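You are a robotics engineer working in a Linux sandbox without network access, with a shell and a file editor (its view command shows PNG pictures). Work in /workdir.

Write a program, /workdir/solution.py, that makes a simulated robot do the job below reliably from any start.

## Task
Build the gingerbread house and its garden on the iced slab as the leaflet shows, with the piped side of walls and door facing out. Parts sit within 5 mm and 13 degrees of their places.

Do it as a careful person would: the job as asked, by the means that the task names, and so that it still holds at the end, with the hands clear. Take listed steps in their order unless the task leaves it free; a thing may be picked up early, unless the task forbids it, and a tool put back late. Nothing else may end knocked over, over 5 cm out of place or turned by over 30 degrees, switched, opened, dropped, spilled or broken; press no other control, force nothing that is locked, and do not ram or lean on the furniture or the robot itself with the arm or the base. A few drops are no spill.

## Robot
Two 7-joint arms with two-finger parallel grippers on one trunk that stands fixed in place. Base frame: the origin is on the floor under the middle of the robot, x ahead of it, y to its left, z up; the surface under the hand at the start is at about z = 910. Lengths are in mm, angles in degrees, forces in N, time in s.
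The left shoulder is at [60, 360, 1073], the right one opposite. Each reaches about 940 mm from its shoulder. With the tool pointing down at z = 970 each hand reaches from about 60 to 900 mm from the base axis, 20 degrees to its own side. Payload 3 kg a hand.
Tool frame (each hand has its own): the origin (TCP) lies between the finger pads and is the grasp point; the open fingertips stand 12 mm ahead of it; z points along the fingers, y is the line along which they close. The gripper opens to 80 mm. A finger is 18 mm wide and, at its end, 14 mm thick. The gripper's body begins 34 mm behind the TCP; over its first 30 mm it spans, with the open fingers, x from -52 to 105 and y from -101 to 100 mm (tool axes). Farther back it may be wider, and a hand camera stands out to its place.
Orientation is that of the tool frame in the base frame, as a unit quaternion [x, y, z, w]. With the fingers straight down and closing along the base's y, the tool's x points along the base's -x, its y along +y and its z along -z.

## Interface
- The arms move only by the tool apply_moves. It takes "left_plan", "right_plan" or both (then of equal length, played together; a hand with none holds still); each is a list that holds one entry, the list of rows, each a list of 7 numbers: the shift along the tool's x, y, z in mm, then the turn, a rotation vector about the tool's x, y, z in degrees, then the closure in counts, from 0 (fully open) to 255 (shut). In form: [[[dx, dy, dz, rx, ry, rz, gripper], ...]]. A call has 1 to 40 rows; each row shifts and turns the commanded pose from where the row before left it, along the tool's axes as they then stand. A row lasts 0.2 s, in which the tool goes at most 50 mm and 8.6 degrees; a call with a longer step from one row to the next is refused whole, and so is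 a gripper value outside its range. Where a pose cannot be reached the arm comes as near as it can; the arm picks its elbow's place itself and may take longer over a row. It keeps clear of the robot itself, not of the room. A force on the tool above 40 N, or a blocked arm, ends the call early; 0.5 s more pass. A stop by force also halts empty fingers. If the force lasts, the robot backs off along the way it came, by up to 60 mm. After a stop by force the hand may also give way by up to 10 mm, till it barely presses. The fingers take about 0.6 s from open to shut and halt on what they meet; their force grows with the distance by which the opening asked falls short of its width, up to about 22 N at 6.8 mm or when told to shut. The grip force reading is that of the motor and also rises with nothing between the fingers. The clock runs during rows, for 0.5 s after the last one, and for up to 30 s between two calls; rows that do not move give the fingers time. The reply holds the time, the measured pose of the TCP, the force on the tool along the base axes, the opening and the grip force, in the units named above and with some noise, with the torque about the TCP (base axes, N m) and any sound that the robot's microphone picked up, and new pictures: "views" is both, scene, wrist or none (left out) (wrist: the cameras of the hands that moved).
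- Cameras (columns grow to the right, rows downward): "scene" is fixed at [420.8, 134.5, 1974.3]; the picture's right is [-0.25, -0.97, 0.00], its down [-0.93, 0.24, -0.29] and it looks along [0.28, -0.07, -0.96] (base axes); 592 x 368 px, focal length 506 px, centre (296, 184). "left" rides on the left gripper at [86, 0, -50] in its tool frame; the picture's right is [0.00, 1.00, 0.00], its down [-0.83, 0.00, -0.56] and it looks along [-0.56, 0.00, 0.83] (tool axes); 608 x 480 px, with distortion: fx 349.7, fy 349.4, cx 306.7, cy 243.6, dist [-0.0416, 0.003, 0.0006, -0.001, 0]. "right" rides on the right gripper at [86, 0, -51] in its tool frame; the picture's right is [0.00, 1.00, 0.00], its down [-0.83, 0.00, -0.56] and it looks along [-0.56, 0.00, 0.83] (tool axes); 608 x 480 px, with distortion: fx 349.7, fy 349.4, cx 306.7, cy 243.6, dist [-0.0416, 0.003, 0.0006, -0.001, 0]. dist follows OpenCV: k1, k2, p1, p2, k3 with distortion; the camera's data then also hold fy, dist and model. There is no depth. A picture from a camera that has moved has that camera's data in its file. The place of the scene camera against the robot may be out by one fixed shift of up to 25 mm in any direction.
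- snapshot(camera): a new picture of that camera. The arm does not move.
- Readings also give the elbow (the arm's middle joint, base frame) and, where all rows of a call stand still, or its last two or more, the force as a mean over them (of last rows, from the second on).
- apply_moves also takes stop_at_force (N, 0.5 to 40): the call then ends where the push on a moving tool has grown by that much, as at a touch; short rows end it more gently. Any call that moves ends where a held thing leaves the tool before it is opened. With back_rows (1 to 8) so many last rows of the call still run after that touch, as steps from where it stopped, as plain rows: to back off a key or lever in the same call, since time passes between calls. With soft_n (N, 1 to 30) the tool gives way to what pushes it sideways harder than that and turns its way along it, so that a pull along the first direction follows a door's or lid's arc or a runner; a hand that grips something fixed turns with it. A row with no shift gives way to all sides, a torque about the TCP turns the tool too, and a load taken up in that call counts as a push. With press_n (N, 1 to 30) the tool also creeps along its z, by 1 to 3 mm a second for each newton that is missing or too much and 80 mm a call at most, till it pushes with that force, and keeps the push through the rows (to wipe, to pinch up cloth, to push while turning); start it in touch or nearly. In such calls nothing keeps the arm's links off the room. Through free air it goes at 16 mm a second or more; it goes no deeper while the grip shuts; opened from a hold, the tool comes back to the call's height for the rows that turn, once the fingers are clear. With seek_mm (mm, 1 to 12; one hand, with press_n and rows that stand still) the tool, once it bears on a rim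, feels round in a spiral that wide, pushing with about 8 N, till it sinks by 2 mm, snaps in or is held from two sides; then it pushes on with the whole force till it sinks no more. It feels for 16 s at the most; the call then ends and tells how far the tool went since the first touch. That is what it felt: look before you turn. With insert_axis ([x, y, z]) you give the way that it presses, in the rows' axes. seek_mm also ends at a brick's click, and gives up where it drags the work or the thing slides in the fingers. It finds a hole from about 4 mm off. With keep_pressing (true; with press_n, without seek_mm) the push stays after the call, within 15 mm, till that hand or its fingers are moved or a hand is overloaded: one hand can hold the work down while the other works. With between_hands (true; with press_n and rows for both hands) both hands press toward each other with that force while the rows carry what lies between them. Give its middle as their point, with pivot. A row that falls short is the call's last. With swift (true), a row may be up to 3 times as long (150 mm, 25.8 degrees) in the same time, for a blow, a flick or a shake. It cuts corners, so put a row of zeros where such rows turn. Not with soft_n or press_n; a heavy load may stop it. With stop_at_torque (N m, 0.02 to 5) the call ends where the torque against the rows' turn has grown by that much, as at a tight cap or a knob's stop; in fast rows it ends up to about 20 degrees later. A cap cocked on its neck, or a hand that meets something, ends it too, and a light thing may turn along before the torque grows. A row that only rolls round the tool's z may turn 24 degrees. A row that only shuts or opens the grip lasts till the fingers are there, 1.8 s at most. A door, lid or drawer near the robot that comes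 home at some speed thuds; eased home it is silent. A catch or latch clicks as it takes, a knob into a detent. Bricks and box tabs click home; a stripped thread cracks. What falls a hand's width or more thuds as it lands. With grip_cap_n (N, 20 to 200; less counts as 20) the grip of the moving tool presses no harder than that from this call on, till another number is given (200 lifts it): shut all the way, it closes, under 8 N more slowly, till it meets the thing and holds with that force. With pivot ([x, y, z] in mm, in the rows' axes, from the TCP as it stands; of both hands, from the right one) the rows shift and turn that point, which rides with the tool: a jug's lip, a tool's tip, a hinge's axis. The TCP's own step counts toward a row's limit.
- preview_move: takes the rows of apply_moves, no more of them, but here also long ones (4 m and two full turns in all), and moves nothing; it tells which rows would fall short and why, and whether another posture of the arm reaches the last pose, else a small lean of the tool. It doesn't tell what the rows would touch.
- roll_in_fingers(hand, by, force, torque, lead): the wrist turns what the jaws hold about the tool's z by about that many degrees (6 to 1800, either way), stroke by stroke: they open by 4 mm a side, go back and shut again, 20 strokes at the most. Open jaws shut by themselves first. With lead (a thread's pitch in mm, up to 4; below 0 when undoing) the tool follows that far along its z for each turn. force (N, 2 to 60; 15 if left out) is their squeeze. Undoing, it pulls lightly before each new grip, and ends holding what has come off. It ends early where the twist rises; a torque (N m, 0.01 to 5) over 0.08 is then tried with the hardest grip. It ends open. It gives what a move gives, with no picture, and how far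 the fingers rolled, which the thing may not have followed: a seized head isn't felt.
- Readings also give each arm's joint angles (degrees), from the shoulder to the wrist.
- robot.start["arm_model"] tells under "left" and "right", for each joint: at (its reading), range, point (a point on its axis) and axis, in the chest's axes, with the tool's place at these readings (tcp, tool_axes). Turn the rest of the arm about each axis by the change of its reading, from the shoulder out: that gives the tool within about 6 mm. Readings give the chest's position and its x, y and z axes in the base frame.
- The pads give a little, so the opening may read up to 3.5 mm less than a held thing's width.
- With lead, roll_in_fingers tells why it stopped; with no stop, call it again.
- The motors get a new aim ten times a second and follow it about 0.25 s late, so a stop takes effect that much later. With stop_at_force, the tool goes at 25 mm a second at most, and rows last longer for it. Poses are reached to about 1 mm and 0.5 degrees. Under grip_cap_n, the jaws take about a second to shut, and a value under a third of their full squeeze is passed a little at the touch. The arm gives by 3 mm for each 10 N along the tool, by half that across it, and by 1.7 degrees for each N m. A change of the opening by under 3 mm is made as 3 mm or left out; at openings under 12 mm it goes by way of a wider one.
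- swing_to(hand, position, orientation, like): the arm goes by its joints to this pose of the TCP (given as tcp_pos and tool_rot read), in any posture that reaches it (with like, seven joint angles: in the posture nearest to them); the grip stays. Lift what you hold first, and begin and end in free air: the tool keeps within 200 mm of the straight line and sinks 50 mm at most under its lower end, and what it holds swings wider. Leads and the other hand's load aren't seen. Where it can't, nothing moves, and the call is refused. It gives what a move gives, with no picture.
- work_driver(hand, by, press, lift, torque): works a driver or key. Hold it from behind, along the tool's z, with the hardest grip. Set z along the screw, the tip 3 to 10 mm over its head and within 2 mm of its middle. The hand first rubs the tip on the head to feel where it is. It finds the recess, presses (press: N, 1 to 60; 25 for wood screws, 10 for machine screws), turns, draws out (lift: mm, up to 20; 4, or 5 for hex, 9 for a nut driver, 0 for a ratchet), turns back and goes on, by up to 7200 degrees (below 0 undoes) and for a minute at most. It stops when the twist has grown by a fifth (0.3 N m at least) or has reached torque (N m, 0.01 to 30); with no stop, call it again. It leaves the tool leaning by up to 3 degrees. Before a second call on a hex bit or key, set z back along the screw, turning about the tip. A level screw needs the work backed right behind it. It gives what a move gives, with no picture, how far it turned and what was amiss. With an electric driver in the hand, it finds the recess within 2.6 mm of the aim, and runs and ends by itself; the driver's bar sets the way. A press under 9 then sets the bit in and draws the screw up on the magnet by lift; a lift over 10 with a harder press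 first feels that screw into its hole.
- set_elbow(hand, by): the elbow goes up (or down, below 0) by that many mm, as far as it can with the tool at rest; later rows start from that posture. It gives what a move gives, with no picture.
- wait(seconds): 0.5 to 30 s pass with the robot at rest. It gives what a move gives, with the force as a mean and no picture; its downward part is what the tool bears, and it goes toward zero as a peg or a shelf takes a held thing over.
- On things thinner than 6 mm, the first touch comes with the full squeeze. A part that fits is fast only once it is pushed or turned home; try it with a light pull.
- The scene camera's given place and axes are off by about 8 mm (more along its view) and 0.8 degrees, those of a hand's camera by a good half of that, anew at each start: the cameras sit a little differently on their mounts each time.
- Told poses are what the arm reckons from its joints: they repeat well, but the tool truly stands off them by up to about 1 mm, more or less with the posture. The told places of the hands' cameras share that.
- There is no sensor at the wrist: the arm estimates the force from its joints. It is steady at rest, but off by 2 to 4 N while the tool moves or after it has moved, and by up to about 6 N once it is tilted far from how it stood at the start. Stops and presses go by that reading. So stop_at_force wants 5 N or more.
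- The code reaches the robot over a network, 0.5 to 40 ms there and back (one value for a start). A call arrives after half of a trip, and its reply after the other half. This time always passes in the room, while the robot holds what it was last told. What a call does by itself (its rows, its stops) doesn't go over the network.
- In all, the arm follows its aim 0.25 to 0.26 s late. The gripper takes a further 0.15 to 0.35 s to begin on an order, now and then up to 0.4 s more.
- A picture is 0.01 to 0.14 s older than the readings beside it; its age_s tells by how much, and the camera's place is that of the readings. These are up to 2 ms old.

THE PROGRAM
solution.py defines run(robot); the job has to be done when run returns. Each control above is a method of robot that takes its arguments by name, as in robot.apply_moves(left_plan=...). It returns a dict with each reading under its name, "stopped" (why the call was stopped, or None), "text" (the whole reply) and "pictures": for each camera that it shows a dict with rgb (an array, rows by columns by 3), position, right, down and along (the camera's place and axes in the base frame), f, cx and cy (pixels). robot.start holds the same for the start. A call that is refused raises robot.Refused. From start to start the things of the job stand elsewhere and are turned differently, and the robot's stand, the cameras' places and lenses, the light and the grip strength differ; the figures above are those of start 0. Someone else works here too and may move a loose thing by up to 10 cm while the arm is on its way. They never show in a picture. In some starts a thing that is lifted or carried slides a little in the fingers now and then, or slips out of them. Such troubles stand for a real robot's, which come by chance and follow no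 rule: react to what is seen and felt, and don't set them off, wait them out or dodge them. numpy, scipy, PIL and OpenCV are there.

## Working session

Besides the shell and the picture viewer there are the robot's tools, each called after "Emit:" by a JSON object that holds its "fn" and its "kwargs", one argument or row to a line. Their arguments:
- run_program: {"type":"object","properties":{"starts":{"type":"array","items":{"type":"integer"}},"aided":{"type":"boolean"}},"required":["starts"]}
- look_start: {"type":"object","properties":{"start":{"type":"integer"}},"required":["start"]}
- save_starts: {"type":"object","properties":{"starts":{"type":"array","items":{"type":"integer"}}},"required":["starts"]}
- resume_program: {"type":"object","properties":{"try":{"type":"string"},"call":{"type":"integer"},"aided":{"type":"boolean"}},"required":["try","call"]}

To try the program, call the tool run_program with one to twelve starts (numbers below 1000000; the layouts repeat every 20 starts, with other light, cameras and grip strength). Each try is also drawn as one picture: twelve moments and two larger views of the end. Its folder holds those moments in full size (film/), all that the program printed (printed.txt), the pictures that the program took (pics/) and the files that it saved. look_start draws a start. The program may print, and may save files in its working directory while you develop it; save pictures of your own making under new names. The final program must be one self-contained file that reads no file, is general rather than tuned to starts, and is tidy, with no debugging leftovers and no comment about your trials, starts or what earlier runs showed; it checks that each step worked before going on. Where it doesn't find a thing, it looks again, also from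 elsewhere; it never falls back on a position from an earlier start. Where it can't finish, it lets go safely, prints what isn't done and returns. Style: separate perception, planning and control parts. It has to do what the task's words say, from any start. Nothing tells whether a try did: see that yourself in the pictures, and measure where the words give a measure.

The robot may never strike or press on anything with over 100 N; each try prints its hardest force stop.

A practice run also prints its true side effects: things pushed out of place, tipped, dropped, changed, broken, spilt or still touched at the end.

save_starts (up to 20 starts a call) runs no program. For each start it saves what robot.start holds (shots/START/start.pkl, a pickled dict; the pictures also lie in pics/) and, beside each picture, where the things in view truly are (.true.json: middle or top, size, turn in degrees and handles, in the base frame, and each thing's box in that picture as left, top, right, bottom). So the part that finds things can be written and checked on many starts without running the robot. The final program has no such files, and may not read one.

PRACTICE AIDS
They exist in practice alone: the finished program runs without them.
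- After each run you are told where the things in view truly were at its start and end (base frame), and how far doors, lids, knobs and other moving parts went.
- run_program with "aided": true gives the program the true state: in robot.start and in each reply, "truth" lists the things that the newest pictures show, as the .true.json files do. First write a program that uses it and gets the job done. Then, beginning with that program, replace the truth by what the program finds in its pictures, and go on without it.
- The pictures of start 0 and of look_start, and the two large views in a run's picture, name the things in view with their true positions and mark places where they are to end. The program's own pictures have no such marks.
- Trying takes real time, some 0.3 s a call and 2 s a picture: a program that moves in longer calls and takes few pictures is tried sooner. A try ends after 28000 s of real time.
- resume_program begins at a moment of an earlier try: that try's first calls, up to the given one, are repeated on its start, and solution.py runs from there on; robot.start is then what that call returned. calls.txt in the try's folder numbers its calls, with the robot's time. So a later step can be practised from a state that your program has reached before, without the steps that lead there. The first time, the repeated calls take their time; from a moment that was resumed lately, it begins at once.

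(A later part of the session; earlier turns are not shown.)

```bash
cd /workdir; ls; wc -l src/*.py w/*.py; cat src/a_geometry.py
```

```text
pics
runs
shots
solution.py
src
start0
w
  198 src/a_geometry.py
   85 src/b_kit.py
  300 src/c_vision.py
   75 w/ba.py
   49 w/base.py
   41 w/cam.py
   23 w/lib.py
   14 w/sheet.py
   13 w/t1.py
  798 total
"""Builds the gingerbread house and its garden on the iced slab, in the leaflet's order.

Both hand cameras are first calibrated on the slab's pattern of slots. The slab is drawn within
easy reach of both arms, every part is found, carried over its place, measured there by both
cameras, set in and checked, and at the end the slab is pushed back to where it stood.

Lengths are in mm, angles in degrees, and a pose is a 4 x 4 matrix in the base frame.
"""
import functools
import itertools
from dataclasses import dataclass

import cv2
import numpy as np
from scipy.spatial import ConvexHull
from scipy.spatial.transform import Rotation

# --------------------------------------------------------------------------------------------
# Geometry
# --------------------------------------------------------------------------------------------

UP = np.array([0.0, 0.0, 1.0])


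def shift(x=0.0, y=0.0, z=0.0):
    pose = np.eye(4)
    pose[:3, 3] = x, y, z
    return pose


def twist(step):
    """The pose for a shift followed by a rotation vector, given as six numbers."""
    pose = shift(*step[:3])
    pose[:3, :3] = cv2.Rodrigues(np.radians(step[3:]))[0]
    return pose


def untwist(pose):
    return np.r_[pose[:3, 3], Rotation.from_matrix(pose[:3, :3]).as_rotvec(degrees=True)]


def turn(x=0.0, y=0.0, z=0.0):
    return twist([0.0, 0.0, 0.0, x, y, z])


def inverse(pose):
    back = np.eye(4)
    back[:3, :3] = pose[:3, :3].T
    back[:3, 3] = -pose[:3, 3] @ pose[:3, :3]
    return back


def apply(pose, points):
    return np.asarray(points, float) @ pose[:3, :3].T + pose[:3, 3]


def placed_at(point, pose):
    """The orientation of a pose at another point."""
    moved = pose.copy()
    moved[:3, 3] = point
    return moved


def unit(vector):
    return vector / np.maximum(np.linalg.norm(vector, axis=-1, keepdims=True), 1e-9)


def angle_between(a, b):
    return np.degrees(np.arccos(np.clip(unit(a) @ unit(b), -1, 1)))


def heading(vector):
    return np.degrees(np.arctan2(vector[1], vector[0]))


def aligning(a, b):
    """The least turn that takes the direction a to b."""
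    return turn(*(unit(np.cross(a, b)) * angle_between(a, b)))


def box(x, y, z):
    return np.array(list(itertools.product(x, y, z)), float)


def plate(outline, thickness=7.0):
    """A convex outline in (y, z), thickened along x."""
    return np.array([(x, y, z) for x in (-thickness / 2, thickness / 2) for y, z in outline], float)


def lathe(profile, sides=16):
    """A convex profile in (radius, z), turned about z."""
    angles = np.arange(sides) * 2 * np.pi / sides
    return np.array([(r * np.cos(a), r * np.sin(a), z) for r, z in profile for a in angles])


def mirrored(pieces):
    """Coloured pieces together with their mirror images in y."""
    return pieces + [(colour, corners * [1, -1, 1]) for colour, corners in pieces]


class Shape:
    """A rigid shape made of convex pieces, each given as (colour, corner points)."""

    def __init__(self, pieces):
        self.pieces = pieces
        self.colours = np.array([colour for colour, _ in pieces])
        self.hulls = [ConvexHull(corners) for _, corners in pieces]
        planes = [np.unique(hull.equations.round(5), axis=0) for hull in self.hulls]
        self.planes = np.array([np.resize(p, (max(map(len, planes)), 4)) for p in planes])
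        self.piece_middles = np.array([corners.mean(0) for _, corners in pieces])
        self.piece_radii = np.array([np.linalg.norm(c - c.mean(0), axis=1).max() for _, c in pieces])
        self.corners = np.vstack([corners for _, corners in pieces])
        self.middle = (self.corners.min(0) + self.corners.max(0)) / 2
        self.radius = np.linalg.norm(self.corners - self.middle, axis=1).max()

    def distance(self, points):
        """A lower bound of each point's distance from the shape, negative inside it."""
        heights = points @ self.planes[..., :3].reshape(-1, 3).T + self.planes[..., 3].ravel()
        return heights.reshape(len(points), *self.planes.shape[:2]).max(2).min(1)

    def edges(self):
        """Points along the exposed edges, their directions, both faces' normals and their colours."""
        rows = []
        for colour, hull in zip(self.colours, self.hulls):
            for face, others in enumerate(hull.neighbors):
                for corner, other in enumerate(others):
                    normals = hull.equations[[face, other], :3]
                    if other < face or normals[0] @ normals[1] > 0.9999:
                        continue
                    a, b = hull.points[np.delete(hull.simplices[face], corner)]
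                    count = round(np.linalg.norm(b - a) / 2.5)
                    rows += [(a + (b - a) * (k + 0.5) / count, unit(b - a), normals, colour) for k in range(count)]
        columns = [np.array(column) for column in zip(*rows)]
        exposed = self.distance(columns[0]) > -0.01
        return [column[exposed] for column in columns]

    def cloud(self):
        """Points that cover the surface, for clearance checks."""
        spacing = 3.0 if self.radius < 100 else 7.0
        points = []
        for hull in self.hulls:
            for a, b, c in hull.points[hull.simplices]:
                count = int(max(np.linalg.norm([b - a, c - a, c - b], axis=1)) / spacing) + 1
                u, v = np.triu_indices(count + 1)
                points.append(a + (u[:, None] * (b - a) + (count - v)[:, None] * (c - a)) / count)
        points = np.vstack(points)
        points = points[np.unique(np.round(points / spacing), axis=0, return_index=True)[1]]
        return np.vstack([self.corners, points[self.distance(points) > -0.5]])

    def hit(self, origin, rays):
        """Where unit rays from one origin first enter the shape: distance and piece."""
        towards = self.piece_middles - origin
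        along = rays @ towards.T
        ray, piece = np.nonzero((towards ** 2).sum(1) - along ** 2 < self.piece_radii ** 2)
        planes = self.planes[piece]
        slope = np.einsum("nmk,nk->nm", planes[..., :3], rays[ray]) + 1e-12
        cross = -(planes[..., :3] @ origin + planes[..., 3]) / slope
        enter = np.where(slope < 0, cross, -np.inf).max(1)
        met = (enter > 25) & (enter < np.where(slope > 0, cross, np.inf).min(1))
        depth = np.full(along.shape, np.inf)
        depth[ray[met], piece[met]] = enter[met]
        return depth.min(1), depth.argmin(1)


class Thing:
    """A shape at its believed pose. It follows its carrier when that is moved."""

    def __init__(self, name, shape, colour=None, pose=None):
        self.name, self.shape, self.colour = name, shape, colour
        self.carrier, self.local = None, pose

    @property
    def pose(self):
        return self.local if self.carrier is None else self.carrier.pose @ self.local

    @pose.setter
    def pose(self, pose):
        self.local = pose if self.carrier is None else inverse(self.carrier.pose) @ pose

    @property
    def middle(self):
        return apply(self.pose, self.shape.middle)

    @property
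    def known(self):
        return self.local is not None

    def put_on(self, carrier):
        pose = self.pose
        self.carrier = carrier
        self.pose = pose

    def forget(self):
        self.carrier = self.local = None
```

```bash
cd /workdir; cat src/b_kit.py; cat src/c_vision.py
```

```text
# --------------------------------------------------------------------------------------------
# The kit. A flat part's frame lies in the middle of its foot, with the piped face towards -x.
# The slab's frame lies on the icing, in the middle of the house.
# --------------------------------------------------------------------------------------------

TABLE = 910.0
SLAB_HEIGHT = 18.0
SLOT_DEPTH = 8.0


def slot(x, y, size_x, size_y):
    return "dark", box((x - size_x / 2, x + size_x / 2), (y - size_y / 2, y + size_y / 2), (-1, 0))


def spot(x, y, radius):
    return "dark", lathe([(radius, -1), (radius, 0)], 16 if radius > 8 else 12) + [x, y, 0]


def piping(y, z):
    return "piping", box((-3.6, -3), y, z)


def tree_pieces(colour, slit):
    """The branches of a tree biscuit, with a slit from one height to another in its middle."""
    tiers = [[(16, 0), (16, 11)], [(29, 11), (29, 14), (17.5, 34.5)], [(23, 34.5), (23, 37.5), (12, 55.5)]]
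    tiers.append([(16, 55.5), (16, 58), (4.3, 78) if slit[0] == 0 else (7.5, 69)])
    halves = [(colour, plate(tier + [(4.25, tier[0][1]), (4.25, tier[-1][1])])) for tier in tiers]
    middle = (slit[1], 78) if slit[0] == 0 else (0, slit[0])
    return mirrored(halves) + [(colour, box((-3.5, 3.5), (-4.3, 4.3), middle))]


def banded(colour, radius, length, band_colour, bands, width):
    """A rod along z with coloured bands round it."""
    rings = [(band_colour, lathe([(radius + 0.1, z - width / 2), (radius + 0.1, z + width / 2)], 12)) for z in bands]
    return [(colour, lathe([(radius, 0), (radius, length)], 12))] + rings


SLAB = Shape(
    [("white", box((-164.5, 79.5), (-130, 130), (-12, -0.02))),
     ("black", box((-166.5, 81.5), (-132, 132), (-SLAB_HEIGHT, -12))),
     slot(42, 0, 8.5, 105.5), slot(-42, 0, 8.5, 105.5), slot(-53.5, 0, 8.5, 33.5), slot(10, -86, 23.5, 23.5),
     slot(-80, 94, 8.5, 33.5), slot(-80, 94, 33.5, 8.5)]
    + mirrored([slot(0, 46, 84, 8.5), slot(-149, 74, 8.5, 61.5), spot(-149, 26, 5.75)])
    + [spot(-97, y, 11.9) for y in (-40, -75, -110)]
    + [spot(-67 - 15 * k, 4 if k % 2 else -4, 5.95) for k in range(7)])
GABLE = Shape(mirrored([
    ("brown", plate([(0, 0), (52, 0), (52, 58.3), (7, 93), (0, 86)])),
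    ("brown", plate([(52, 46.5), (62.5, 56.5), (58, 66), (55.5, 66), (50.5, 59.5)])),
    piping((26, 43), (23, 45))]))
SIDE_WALL = Shape([("brown", box((-3.5, 3.5), (-37.5, 37.5), (0, 56)))] + mirrored([piping((7, 27), (21, 43))]))
DOOR = Shape([("brown", plate([(16, 0), (-16, 0)] + [(16 * np.cos(a), 34 + 16 * np.sin(a))
                                                     for a in np.linspace(0, np.pi, 9)]))]
             + mirrored([piping((11, 13.5), (8, 36))]))
FENCE = Shape([("brown", box((-3.5, 3.5), (-30, 30), (0, 30)))]
              + [("brown", plate([(y - 6, 30), (y + 6, 30), (y, 38)])) for y in range(-24, 25, 12)])
GREEN_TREE = Shape(tree_pieces("green", (36.5, 69)))
WHITE_TREE = Shape(tree_pieces("white", (0, 37.5)))
CHIMNEY = Shape([("brown", box((-11, 11), (-11, 11), (0, 102))), ("white", box((-11, 11), (-11, 11), (102, 110)))])
ROOF = Shape([("brown", box((-55, 55), (-25, 25), (0, 7))), ("pink", lathe([(9, 6), (9, 22), (7, 24)]))])
STICK = Shape(banded("white", 5, 62, "red", np.arange(6) * 10 + 6, 5))
WAFER = Shape(banded("wood", 6.5, 112, "brown", np.arange(11) * 10 + 6, 3))
GUMDROPS = {colour: Shape([(colour, lathe([(11, 0), (11, 3), (10, 18), (6.5, 25)]))])
            for colour in ("red", "green", "yellow")}

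RACK = Shape([("wood", box((-256, 30), (-192, 73), (-12, 8)))])
BOARD = Shape([("wood", box((-113, 177), (-44, 225), (-12, 0))), ("wood", box((-15, 15), (110, 203), (0, 14))),
               ("wood", box((48, 168), (-13, 13), (0, 12)))])


@functools.lru_cache(maxsize=None)
def hand_shape(gap):
    """The gripper, its camera and the wrist in the tool frame, at a given opening."""
    y = gap / 2
    fingers = mirrored([
        ("hand", box((-9, 9), (y, y + 14), (-6, 12))),
        ("hand", np.vstack([box((-9, 9), (y, y + 14), (-6,)), box((-10.5, 10.5), (y + 8, y + 26), (-24, -36))]))])
    camera = [(x, y, z) for x, z in ((70, -70), (82, -87), (107, -70), (95, -52)) for y in (-19, 19)]
    return Shape(fingers + [("hand", corners) for corners in (
        np.vstack([box((-18, 18), (-98, 98), (-34,)), box((-23, 23), (-102, 102), (-45, -150))]),
        box((-52, -20), (-19, 19), (-46, -88)),
        np.array(camera, float),
        np.vstack([box((20,), (-7, 7), (-92, -104)), box((80,), (-7, 7), (-70, -82))]),
        lathe([(46, -100), (46, -260)], 8))])


# --------------------------------------------------------------------------------------------
# Perception: pictures, colours, coarse search and edge fitting
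# --------------------------------------------------------------------------------------------

CAMERA_IN_TOOL = shift(86.05, 0, -51) @ turn(z=90) @ turn(x=-34.23)
LOOKALIKES = {"dark": ("black", "brown", "green", "hand", "red"), "brown": ("dark", "black", "piping", "red"),
              "white": ("piping", "hand", "pink"), "red": ("brown", "dark"), "green": (), "yellow": ()}


def ramp(values, zero_at, one_at):
    return np.clip((values - zero_at) / (one_at - zero_at), 0, 1)


class Offset:
    """An unknown small correction of a pose, with its expected spread in mm and degrees."""

    def __init__(self, spread):
        self.spread = np.maximum(spread, 1e-4)
        self.value = np.zeros(6)


class Camera:
    """What is learnt about a hand camera: how it sits on its mount, and how it shows white."""

    def __init__(self):
        self.mount = Offset([3, 3, 3, 0.5, 0.5, 0.5])
        self.gains = np.ones(3, np.float32)


class Shot:
    """One picture, together with the hands as they stood when it was taken."""

    def __init__(self, picture, camera, hands=()):
        self.rgb, self.camera, self.hands = np.asarray(picture["rgb"], np.float32), camera, list(hands)
        left, _, right = np.linalg.svd(np.array([picture["right"], picture["down"], picture["along"]], float).T)
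        self.told = shift(*picture["position"])
        self.told[:3, :3] = left @ right
        self.focal = np.array([picture["f"], picture.get("fy", picture["f"])])
        self.centre = np.array([picture["cx"], picture["cy"]])
        self.distortion = np.asarray(picture.get("dist", np.zeros(5)), float)
        self.error = Offset([0.35, 0.35, 0.35, 0.03, 0.03, 0.03])
        self.cues = {}

    @property
    def pose(self):
        return self.told @ twist(self.camera.mount.value) @ twist(self.error.value)

    def project(self, points):
        local = apply(inverse(self.pose), points)
        x, y = np.moveaxis(np.clip(local[..., :2] / np.maximum(local[..., 2:], 1), -2, 2), -1, 0)
        k1, k2, p1, p2, k3 = self.distortion
        r2 = x * x + y * y
        gain = 1 + r2 * (k1 + r2 * (k2 + r2 * k3))
        flat = np.stack([x * gain + 2 * p1 * x * y + p2 * (r2 + 2 * x * x),
                         y * gain + p1 * (r2 + 2 * y * y) + 2 * p2 * x * y], -1)
        return flat * self.focal + self.centre

    def shows(self, pixels, border=4):
        return ((pixels > border) & (pixels < np.array(self.rgb.shape[1::-1]) - 1 - border)).all(-1)

    def cue(self, colour):
        """For each pixel, from 0 to 1, how much it looks like the given colour of the kit."""
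        if colour not in self.cues:
            self.cues[colour] = colour_cue(cv2.GaussianBlur(self.rgb, (0, 0), 0.6) * self.camera.gains, colour)
        return self.cues[colour]


def colour_cue(rgb, colour):
    red, green, blue = np.moveaxis(np.log(rgb + 12), -1, 0)
    warmth, yellowness = red - green, green - blue
    grey = rgb.mean(2)
    if colour == "dark":
        surround = cv2.morphologyEx(grey, cv2.MORPH_CLOSE, np.ones((61, 61), np.uint8))
        return ramp(grey / (surround + 1), 0.65, 0.35)
    if colour == "brown":
        return ramp(warmth - 0.25 * yellowness, 0.27, 0.45)
    if colour == "red":
        return ramp(warmth - yellowness, 0.5, 0.9)
    if colour == "green":
        return ramp(-warmth, 0.1, 0.3)
    if colour == "yellow":
        return ramp(yellowness - 2 * warmth, 0.6, 1.0)
    return ramp(np.abs(warmth) + np.abs(yellowness), 0.3, 0.15) * ramp(grey, 50, 90)


def sample(image, pixels):
    pixels = pixels.astype(np.float32)
    return cv2.remap(image, pixels[..., 0], pixels[..., 1], cv2.INTER_LINEAR)


def cast(things, origin, points):
    """What the lines of sight through points meet first: its distance, its index and its colour."""
    rays = unit(points - origin)
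    depth, owner, colour = np.full(len(rays), np.inf), np.full(len(rays), -1), np.full(len(rays), "", "U8")
    for index, thing in enumerate(things):
        pose = thing.pose
        distance, piece = thing.shape.hit(apply(inverse(pose), origin), rays @ pose[:3, :3])
        nearer = distance < depth
        depth[nearer], owner[nearer], colour[nearer] = distance[nearer], index, thing.shape.colours[piece[nearer]]
    return depth, owner, colour


def outline(thing, others, eye, focal=350.0):
    """The points of a thing's edges that part its colour from other colours, seen from eye.

    Returns the points in the thing's frame, and for each a step of one pixel out of the colour.
    """
    local, directions, normals, colours = thing.shape.edges
    local_eye = apply(inverse(thing.pose), eye)
    facing = np.einsum("nfk,nk->nf", normals, local_eye - local).max(1) > 0
    keep = facing & (colours == thing.colour)
    local, sight = local[keep], local[keep] - local_eye
    distance = np.linalg.norm(sight, axis=1)
    across = unit(np.cross(sight, directions[keep])) * distance[:, None] / focal
    probes = local + np.array([-1.5, -0.1, 0.1, 2.5, -2.5, 1.5])[:, None, None] * across
    depth, owner, colour = (a.reshape(6, -1) for a in cast([thing, *others], eye, apply(thing.pose, probes.reshape(-1, 3))))
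    inside = (owner == 0) & (colour == thing.colour)
    outside = (colour != thing.colour) & ~np.isin(colour, LOOKALIKES[thing.colour])
    outside &= (owner == 0) | (depth > distance - 4)
    forwards = inside[0] & inside[1] & outside[2] & outside[3]
    backwards = inside[5] & inside[2] & outside[1] & outside[4]
    keep = forwards | backwards
    return local[keep], (across * np.where(forwards, 1, -1)[:, None])[keep]


class EdgeMatch:
    """A thing's outline, paired with the edges that one picture shows near it."""

    def __init__(self, thing, others, shot, reach):
        self.thing, self.shot = thing, shot
        local, across = outline(thing, [*others, *shot.hands], shot.pose[:3, 3], shot.focal[0])
        pixels = shot.project(apply(thing.pose, local))
        seen = shot.shows(pixels)
        self.expected = int(seen.sum())
        self.local, self.normals, self.targets = np.zeros((0, 3)), np.zeros((0, 2)), np.zeros((0, 2))
        if self.expected:
            local, pixels = local[seen], pixels[seen]
            normals = self.image_normals(local, across[seen], pixels)
            offsets, found = self.find_edges(pixels, normals, reach)
            self.local, self.normals = local[found], normals[found]
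            self.targets = (pixels + normals * offsets[:, None])[found]

    def image_normals(self, local, across, pixels):
        sight = local - apply(inverse(self.thing.pose), self.shot.pose[:3, 3])
        along = self.shot.project(apply(self.thing.pose, local + np.cross(unit(sight), across))) - pixels
        outwards = self.shot.project(apply(self.thing.pose, local + across)) - pixels
        normals = unit(along[:, ::-1] * [1, -1])
        return normals * np.sign((normals * outwards).sum(1))[:, None]

    def find_edges(self, pixels, normals, reach):
        """Along each normal: where the colour ends, first by its cue and then by the light's mix."""
        steps = np.arange(-reach - 2, reach + 2.01, 0.5)
        cue = sample(self.shot.cue(self.thing.colour), pixels[:, None] + steps[:, None] * normals[:, None])
        kernel = np.array([[1, 1, 1, 1, 0, -1, -1, -1, -1]], np.float32) / 4
        drop, steps = cv2.filter2D(cue, -1, kernel)[:, 4:-4], steps[4:-4]
        best = (drop * np.exp(-0.4 * (steps / reach) ** 2)).argmax(1)
        rows = np.arange(len(best))
        fine = steps[best][:, None] + np.arange(-3, 3.01, 0.25)
        light = (sample(self.shot.rgb, pixels[:, None] + fine[..., None] * normals[:, None]) / 255) ** 2
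        contrast = unit(light[:, -8:].mean(1) - light[:, :8].mean(1))
        profile = np.einsum("nsk,nk->ns", light, contrast)
        slope = cv2.GaussianBlur(profile[:, 4:] - profile[:, :-4], (7, 1), 1.5)
        peak = slope[:, 2:-2].argmax(1) + 2
        before, top, after = (slope[rows, peak + k] for k in (-1, 0, 1))
        between = np.clip(0.5 * (before - after) / np.minimum(before - 2 * top + after, -1e-6), -1, 1)
        return fine[rows, peak + 2] + 0.25 * between, drop[rows, best] > 0.35

    def residuals(self):
        return ((self.shot.project(apply(self.thing.pose, self.local)) - self.targets) * self.normals).sum(1)

    def slopes(self, frame):
        """How the residuals change as the thing shifts along and turns about a frame's axes."""
        points, camera = apply(self.thing.pose, self.local), self.shot.pose
        seen = apply(inverse(camera), points)
        pull = self.normals * self.shot.focal / seen[:, 2:]
        pull = np.c_[pull, -(pull * seen[:, :2]).sum(1) / seen[:, 2]] @ camera[:3, :3].T @ frame[:3, :3]
        return np.c_[pull, np.radians(np.cross(apply(inverse(frame), points), pull))]


class Unknown:
    """A thing whose pose is to be fitted, and how it may move along and about a frame's axes."""

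    def __init__(self, thing, spread, frame=None):
        self.thing, self.offset = thing, Offset(spread)
        self.frame = shift(*thing.middle) if frame is None else frame
        self.local = inverse(self.frame) @ thing.pose
        self.expected = self.matched = 0

    @property
    def support(self):
        """The share of the expected outline that the pictures bear out."""
        return self.matched / max(self.expected, 12)

    def update(self):
        self.thing.pose = self.frame @ twist(self.offset.value) @ self.local


def fit(unknowns, shots, scene, reaches=(6, 4, 2.5, 2), calibrate=False):
    """Moves things, and within their own accuracy the cameras, till outlines and pictures agree."""
    offsets = [unknown.offset for unknown in unknowns] + [shot.error for shot in shots]
    offsets += list({shot.camera.mount for shot in shots}) if calibrate else []
    column = {offset: slice(6 * k, 6 * k + 6) for k, offset in enumerate(offsets)}
    stiffness = np.concatenate([offset.spread for offset in offsets]) ** -2.0
    for reach in reaches:
        matches = [(unknown, EdgeMatch(unknown.thing, [t for t in scene if t is not unknown.thing], shot, reach))
                   for unknown in unknowns for shot in shots]
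        for tolerance in (reach / 2, reach / 3, reach / 4, reach / 4):
            normal = np.diag(stiffness)
            gradient = stiffness * np.concatenate([offset.value for offset in offsets])
            for unknown, match in matches:
                residuals = match.residuals()
                slopes = np.zeros((len(residuals), len(stiffness)))
                slopes[:, column[unknown.offset]] = match.slopes(unknown.frame @ shift(*unknown.offset.value[:3]))
                for offset in (match.shot.error, match.shot.camera.mount):
                    if offset in column:
                        slopes[:, column[offset]] = -match.slopes(match.shot.pose)
                weights = 1 / (tolerance ** 2 + residuals ** 2) / (1 + (residuals / (3 * tolerance)) ** 2)
                normal += slopes.T @ (slopes * weights[:, None])
                gradient += slopes.T @ (residuals * weights)
            step = np.linalg.solve(normal, -gradient)
            for offset in offsets:
                offset.value = offset.value + step[column[offset]]
            for unknown in unknowns:
                unknown.update()
    for unknown in unknowns:
        unknown.matches = [match for owner, match in matches if owner is unknown]
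        unknown.expected = sum(match.expected for match in unknown.matches)
        unknown.matched = sum(int((np.abs(match.residuals()) < 1.2).sum()) for match in unknown.matches)
    return unknowns[0].support


def fill(canvas, pixels, value):
    cv2.fillConvexPoly(canvas, cv2.convexHull(np.int32(np.round(pixels * 8))), value, shift=3)


class Floor:
    """A picture laid out on a level plane, as evidence for and against each colour."""

    def __init__(self, shot, centre, half_size, cell, scene):
        self.shot, self.centre, self.cell, self.scene = shot, centre, cell, scene
        self.half = int(half_size / cell)
        steps = np.arange(-self.half, self.half + 1) * cell
        self.pixels = shot.project(centre + np.dstack([*np.meshgrid(steps, steps), np.zeros((len(steps),) * 2)]))
        self.eye = shot.pose[:3, 3]
        self.maps = {}

    def cells(self, points):
        """Where points fall on the plane as the camera sees them, in cells from its centre."""
        sight = points - self.eye
        on_plane = self.eye + sight * (self.centre[2] - self.eye[2]) / np.minimum(sight[..., 2:], -1)
        return (on_plane - self.centre)[..., :2] / self.cell

    def evidence(self, colour):
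        """From -1 to 1; zero where a hand hides the plane or a known thing explains the colour."""
        if colour not in self.maps:
            silent = np.zeros(self.shot.rgb.shape[:2], np.uint8)
            for thing in [*self.scene, *self.shot.hands]:
                for piece_colour, corners in thing.shape.pieces:
                    points = apply(thing.pose, corners)
                    in_front = apply(inverse(self.shot.pose), points)[:, 2].min() > 15
                    if in_front and piece_colour in (colour, "hand", *LOOKALIKES[colour]):
                        fill(silent, self.shot.project(points), 1)
            heard = cv2.dilate(silent, np.ones((5, 5), np.uint8)) == 0
            self.maps[colour] = sample((2 * self.shot.cue(colour) - 1) * heard, self.pixels)
        return self.maps[colour]

    def agreement(self, shape, pose, colour, rim):
        """How well the silhouette of a shape's coloured pieces fits, for each cell of its middle."""
        middle = self.cells(apply(pose, shape.middle))
        cells = self.cells(apply(pose, shape.corners)) - middle
        grow = max(1, round(rim / self.cell))
        half = min(int(np.abs(cells).max()) + grow + 1, self.half)
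        inside = np.zeros((2 * half + 1,) * 2, np.uint8)
        for piece_colour, corners in shape.pieces:
            if piece_colour == colour:
                fill(inside, self.cells(apply(pose, corners)) - middle + half, 1)
        around = cv2.dilate(inside, np.ones((2 * grow + 1,) * 2, np.uint8)) - inside
        template = np.float32(inside / max(inside.sum(), 1) - around / max(around.sum(), 1)) / 2
        return cv2.filter2D(self.evidence(colour), -1, template, borderType=cv2.BORDER_CONSTANT)


def sweep(shape, colours, shots, scene, centre, turns, radius, lifts=(0,), cell=1.5, rim=4):
    """Tries a shape at each given orientation, with its middle anywhere near centre.

    Returns (score, pose) for the best place at each orientation, best first; 1 is a perfect score.
    """
    floors = [Floor(shot, centre, radius + 1.5 * shape.radius + 2 * max(np.abs(lifts)), cell, scene) for shot in shots]
    steps = np.arange(-radius, radius + cell / 2, cell)
    middles = centre + np.stack(np.meshgrid(steps, steps, lifts), -1).reshape(len(steps), -1, 3)
    lookups = [floor.cells(middles) + floor.half for floor in floors]
    results = []
    for orientation in turns:
        pose = placed_at(centre, orientation) @ shift(*-shape.middle)
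        scores = np.mean([sample(floor.agreement(shape, pose, colour, rim), lookup)
                          for floor, lookup in zip(floors, lookups) for colour in colours], 0)
        best = np.unravel_index(scores.argmax(), scores.shape)
        results.append((float(scores[best]), shift(*middles[best] - centre) @ pose))
    return sorted(results, key=lambda result: -result[0])
```

```bash
cd /workdir; cat w/lib.py w/cam.py w/base.py w/t1.py; ls runs; ls shots/0 shots/0/pics; cat shots/0/pics/000_scene.true.json
```

```text
import glob,pickle,json,time,sys
src=''.join(open(f).read() for f in sorted(glob.glob('/workdir/src/[a-y]_*.py')))
import types
S=types.ModuleType('S');sys.modules['S']=S;exec(compile(src,'S','exec'),S.__dict__)
globals().update({k:v for k,v in S.__dict__.items() if not k.startswith('__')})
np.set_printoptions(precision=2,suppress=True,linewidth=170)
def load(pat): return [pickle.load(open(f,'rb')) for f in sorted(glob.glob(pat))]
def mkshot(p,cam,gap=80):
    s=Shot(p,cam);s.hands=[Thing('hand',hand_shape(round(p.get('gap',gap))),pose=s.told@inverse(CAMERA_IN_TOOL))];return s
def draw(shot,unknowns,scale=2,crop=None,rot=True):
    im=cv2.resize(np.uint8(shot.rgb[:,:,::-1]),None,fx=scale,fy=scale,interpolation=cv2.INTER_CUBIC)
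    for u in unknowns:
        for m in u.matches:
            if m.shot is not shot: continue
            for p,r in zip(shot.project(apply(u.thing.pose,m.local)),m.residuals()):
                cv2.circle(im,tuple(np.int32((p+.5)*scale-.5+.5)),1,(0,255,0) if abs(r)<.6 else (255,255,0) if abs(r)<1.2 else (255,0,255),-1)
    if crop is not None:
        c=np.int32(shot.project(crop[0])*scale);h=crop[1];im=cv2.copyMakeBorder(im,h,h,h,h,0);c=np.clip(c,0,[im.shape[1]-2*h,im.shape[0]-2*h]);im=im[c[1]:c[1]+2*h,c[0]:c[0]+2*h]
    return cv2.rotate(im,cv2.ROTATE_180) if rot else im
def tile(ims,cols,out):
    ims=list(ims)
    while len(ims)%cols: ims.append(np.zeros_like(ims[0]))
    cv2.imwrite(out,np.vstack([np.hstack(ims[i:i+cols]) for i in range(0,len(ims),cols)]))
import numpy as np, cv2, pickle, json
def ray(p,uv):
    uv=np.asarray(uv,float).reshape(-1,1,2)
    K=np.array([[p['f'],0,p['cx']],[0,p.get('fy',p['f']),p['cy']],[0,0,1]])
    n=cv2.undistortPoints(uv,K,np.asarray(p.get('dist',np.zeros(5)),float)).reshape(-1,2)
    return n[:,:1]*np.array(p['right'])+n[:,1:]*np.array(p['down'])+np.array(p['along'])
def onz(p,uv,z):
    r=ray(p,uv); o=np.array(p['position'])
    return o+r*((z-o[2])/r[:,2:])
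def proj(p,X):
    X=np.asarray(X,float).reshape(-1,3)-np.array(p['position'])
    x=X@np.array(p['right']);y=X@np.array(p['down']);z=X@np.array(p['along'])
    x=x/z;y=y/z
    k1,k2,p1,p2,k3=p.get('dist',np.zeros(5))
    r2=x*x+y*y; g=1+k1*r2+k2*r2*r2+k3*r2**3
    xd=x*g+2*p1*x*y+p2*(r2+2*x*x); yd=y*g+p1*(r2+2*y*y)+2*p2*x*y
    return np.c_[xd*p['f']+p['cx'],yd*p.get('fy',p['f'])+p['cy']]
def start(i): return pickle.load(open(f'/workdir/shots/{i}/start.pkl','rb'))
def truth(i):
    T={}
    for c in ('scene','left','right'):
        for t in json.load(open(f'/workdir/shots/{i}/pics/000_{c}.true.json'))['things']:
            T[(t['name'],tuple(t['centre']))]=t
    return list(T.values())
def rect(p,o,ex,ey,w,h,s):
    "picture of the plane o + a*ex + b*ey; a in w range -> columns, b in h range -> rows (top = max)"
    a=np.arange(w[0],w[1],1/s);b=np.arange(h[1],h[0],-1/s)
    A,B=np.meshgrid(a,b)
    X=np.array(o)+A[...,None]*np.array(ex)+B[...,None]*np.array(ey)
    uv=proj(p,X).reshape(*A.shape,2).astype('f4')
    return cv2.remap(np.ascontiguousarray(p['rgb'][:,:,::-1]),uv[...,0],uv[...,1],cv2.INTER_CUBIC)
def grid(im,w,h,s,step=10,col=(255,255,0)):
    im=im.copy();ov=im.copy()
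    for a in range(int(np.ceil(w[0]/step))*step,int(w[1]),step):
        c=int(round((a-w[0])*s));cv2.line(ov,(c,0),(c,im.shape[0]),col,1);cv2.putText(im,str(a),(c-8,10),0,.33,(255,0,255),1);cv2.putText(ov,str(a),(c-8,10),0,.33,(255,0,255),1)
    for b in range(int(np.ceil(h[0]/step))*step,int(h[1]),step):
        r=int(round((h[1]-b)*s));cv2.line(ov,(0,r),(im.shape[1],r),col,1);cv2.putText(im,str(b),(0,r+3),0,.33,(255,0,255),1);cv2.putText(ov,str(b),(0,r+3),0,.33,(255,0,255),1)
    return cv2.addWeighted(im,.65,ov,.35,0)
def load(pat):
    import glob
    return [pickle.load(open(f,'rb')) for f in sorted(glob.glob(pat))]
import numpy as np, cv2, pickle, json
from scipy.spatial.transform import Rotation as Rot
np.set_printoptions(precision=2,suppress=True,linewidth=150)
DOWN=np.array([[-1.,0,0],[0,1,0],[0,0,-1]])
def rz(a): return Rot.from_euler('z',a,degrees=True).as_matrix()
def ry(a): return Rot.from_euler('y',a,degrees=True).as_matrix()
def rx(a): return Rot.from_euler('x',a,degrees=True).as_matrix()
CAM=np.array([86,0,-50.]);AL=np.array([-.56,0,.83])/np.hypot(.56,.83)
def reach(n,p,R):
    S=np.array([60,360 if n=='left' else -360,1073.]);z=R[:,2]
    v=p-207*z-S;al=v@z;u=v-al*z;pe=np.linalg.norm(u);u=R.T@u/pe
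    q7=np.degrees(np.arctan2(u[1],-u[0]))*(-1 if n=='left' else 1)
    return np.hypot(pe-88,al),q7
def view(target,dist,yaw,off):
    "camera looks at target from dist, heading yaw, 'off' degrees from straight down"
    R=rz(yaw)@ry(-(off-34))@DOWN
    return np.array(target)-dist*(R@AL)-R@CAM,R
class H:
    def __init__(s,robot,name):
        s.r=robot;s.n=name;s.g=0;s.last=robot.start;s.sync(robot.start);s.verbose=False
    def sync(s,rep):
        s.p=np.array(rep[s.n+'_tcp_pos'],float);s.R=Rot.from_quat(rep[s.n+'_tool_rot']).as_matrix()
    def rows(s,p,R,step=45,ang=8):
        d=p-s.p;rv=Rot.from_matrix(s.R.T@R).as_rotvec()
        n=max(1,int(np.ceil(max(np.linalg.norm(d)/step,np.degrees(np.linalg.norm(rv))/ang))))
        out=[];Rc=s.R
        for i in range(n):
            out.append([*(Rc.T@d/n),*np.degrees(rv/n),s.g]);Rc=Rc@Rot.from_rotvec(rv/n).as_matrix()
        return [[float(x) for x in r] for r in out]
    def go(s,p,R=None,step=45,hold=0,**kw):
        p=np.array(p,float);R=s.R if R is None else R
        if reach(s.n,p,R)[0]>717: print('too far',s.n,p,reach(s.n,p,R)); return None
        rows=s.rows(p,R,step)+[[0,0,0,0,0,0,s.g]]*hold
        rep=s.r.apply_moves(**{s.n+'_plan':[rows]},**kw)
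        s.last=rep
        e=np.array(rep[s.n+'_tcp_pos'])-p
        er=Rot.from_matrix(Rot.from_quat(rep[s.n+'_tool_rot']).as_matrix()@R.T).as_rotvec(degrees=True)
        s.p=p;s.R=R
        if s.verbose: print(s.n,p,'err',e,er,'reach',np.array(reach(s.n,p,R)),'q',rep[s.n+'_joint angles'],'F',rep[s.n+'_wrist_force'],rep[s.n+'_finger_gap'])
        if rep['stopped'] or np.linalg.norm(e)>4:
            print('ERR',s.n,p,e.round(1),rep['stopped'],[l for l in rep['text'].split('\n') if not l.startswith(('left_','right_','chest'))]);s.sync(rep)
        return rep
    def snap(s,tag='',cam=None):
        c=cam or s.n
        p=dict(s.r.snapshot(camera=c)['pictures'][c])
        p['tcp']=s.last[s.n+'_tcp_pos'];p['quat']=s.last[s.n+'_tool_rot'];p['q']=s.last[s.n+'_joint angles'];p['gap']=s.last[s.n+'_finger_gap']
        N[0]+=1
        pickle.dump(p,open(f'v{N[0]:02d}_{c}_{tag}.pkl','wb'))
N=[0]
from lib import *
cams=[Camera(),Camera()]
V=[[mkshot(p,cams[h]) for p in load(f'../runs/005_start19/v*_{n}_slab.pkl')] for h,n in enumerate(('left','right'))]
t=time.time()
r=sweep(SLAB,['dark'],V[0][:1],[],np.array([720,30,919.]),[turn(z=a) for a in range(-30,31,2)],200,cell=2.5)
print(time.time()-t,[(round(s,2),untwist(p)) for s,p in r[:3]])
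slab=Thing('slab',SLAB,'dark',r[0][1])
for h in (0,1):
    t=time.time()
    u=Unknown(slab,[20,20,2,0,0,5],slab.pose)
    print(fit([u],V[h],[slab],(12,8,4,2.5,2),calibrate=True),untwist(slab.pose),cams[h].mount.value,time.time()-t)
    res=np.concatenate([m.residuals() for m in u.matches]);print(len(res),np.median(res),np.median(abs(res)),np.std([s.error.value for s in V[h]],0))
pickle.dump([c.mount.value for c in cams],open('he19.pkl','wb'))
002_start5
003_start0
005_start19
006_start19
007_start10
shots/0:
pics
start.pkl

shots/0/pics:
000_left.json
000_left.png
000_left.true.json
000_right.json
000_right.png
000_right.true.json
000_scene.json
000_scene.png
000_scene.true.json
{"time_s": 0.0, "things": [{"name": "iced cake slab", "centre": [682.0, 40.0, 919.0], "size": [264.0, 248.0, 18.0], "yaw": -88.0, "tilt": 0, "foot_top_z": [910.0, 928.0], "box": [244, 145, 394, 269]}, {"name": "plain gable wall", "centre": [778.0, 454.0, 968.0], "size": [126.0, 7.0, 93.0], "yaw": -74.0, "tilt": 0, "foot_top_z": [922.0, 1015.0], "box": [81, 193, 141, 229]}, {"name": "star gable wall", "centre": [735.0, 442.0, 968.0], "size": [126.0, 7.0, 93.0], "yaw": -74.0, "tilt": 0, "foot_top_z": [922.0, 1015.0], "box": [90, 211, 151, 247]}, {"name": "gingerbread side wall", "centre": [692.0, 429.0, 950.0], "size": [75.0, 7.0, 56.0], "yaw": -74.0, "tilt": 0, "foot_top_z": [922.0, 978.0], "box": [111, 237, 153, 262]}, {"name": "gingerbread roof panel", "centre": [750.0, -192.0, 944.0], "size": [50.0, 110.0, 24.0], "yaw": -98.0, "tilt": 0, "foot_top_z": [932.0, 956.0], "box": [396, 131, 428, 181]}, {"name": "gingerbread fence", "centre": [605.0, 404.0, 941.0], "size": [60.0, 7.0, 38.0], "yaw": -74.0, "tilt": 0, "foot_top_z": [922.0, 960.0], "box": [138, 279, 169, 298]}, {"name": "peppermint stick",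 "centre": [644.0, -172.0, 953.0], "size": [10.0, 10.0, 62.0], "yaw": -98.0, "tilt": 0, "foot_top_z": [922.0, 984.0], "box": [416, 195, 426, 206]}, {"name": "gingerbread side wall", "centre": [649.0, 417.0, 950.0], "size": [75.0, 7.0, 56.0], "yaw": -74.0, "tilt": 0, "foot_top_z": [922.0, 978.0], "box": [121, 256, 163, 281]}, {"name": "gingerbread roof panel", "centre": [738.0, -276.0, 944.0], "size": [50.0, 110.0, 24.0], "yaw": -98.0, "tilt": 0, "foot_top_z": [932.0, 956.0], "box": [434, 127, 467, 177]}, {"name": "gingerbread fence", "centre": [562.0, 391.0, 941.0], "size": [60.0, 7.0, 38.0], "yaw": -74.0, "tilt": 0, "foot_top_z": [922.0, 960.0], "box": [147, 299, 179, 318]}, {"name": "peppermint stick", "centre": [637.0, -222.0, 953.0], "size": [10.0, 10.0, 62.0], "yaw": -98.0, "tilt": 0, "foot_top_z": [922.0, 984.0], "box": [439, 192, 450, 203]}, {"name": "wafer roll", "centre": [592.0, -271.0, 928.0], "size": [13.0, 112.0, 13.0], "yaw": 177.0, "tilt": 0, "foot_top_z": [922.0, 935.0], "box": [443, 208, 497, 224]}, {"name": "chocolate door", "centre": [672.0, 283.0, 947.0], "size": [32.0, 7.0, 50.0], "yaw": -74.0, "tilt": 0, "foot_top_z": [922.0, 972.0], "box": [197, 236, 214, 249]}, {"name": "gingerbread chimney", "centre": [619.0, -350.0, 977.0], "size": [22.0, 22.0, 110.0], "yaw": -98.0, "tilt": 0, "foot_top_z": [922.0, 1032.0], "box": [494, 174, 527, 201]}, {"name": "green tree biscuit", "centre": [816.0, 325.0, 956.0], "size": [58.0, 7.0, 69.0], "yaw": -74.0, "tilt": 0, "foot_top_z": [922.0, 991.0], "box": [162, 173, 187, 192]}, {"name": "white tree biscuit", "centre": [744.0, 304.0, 961.0], "size": [58.0, 7.0, 78.0], "yaw": -74.0, "tilt": 0, "foot_top_z": [922.0, 1000.0], "box": [177, 203, 203, 221]}]}
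```

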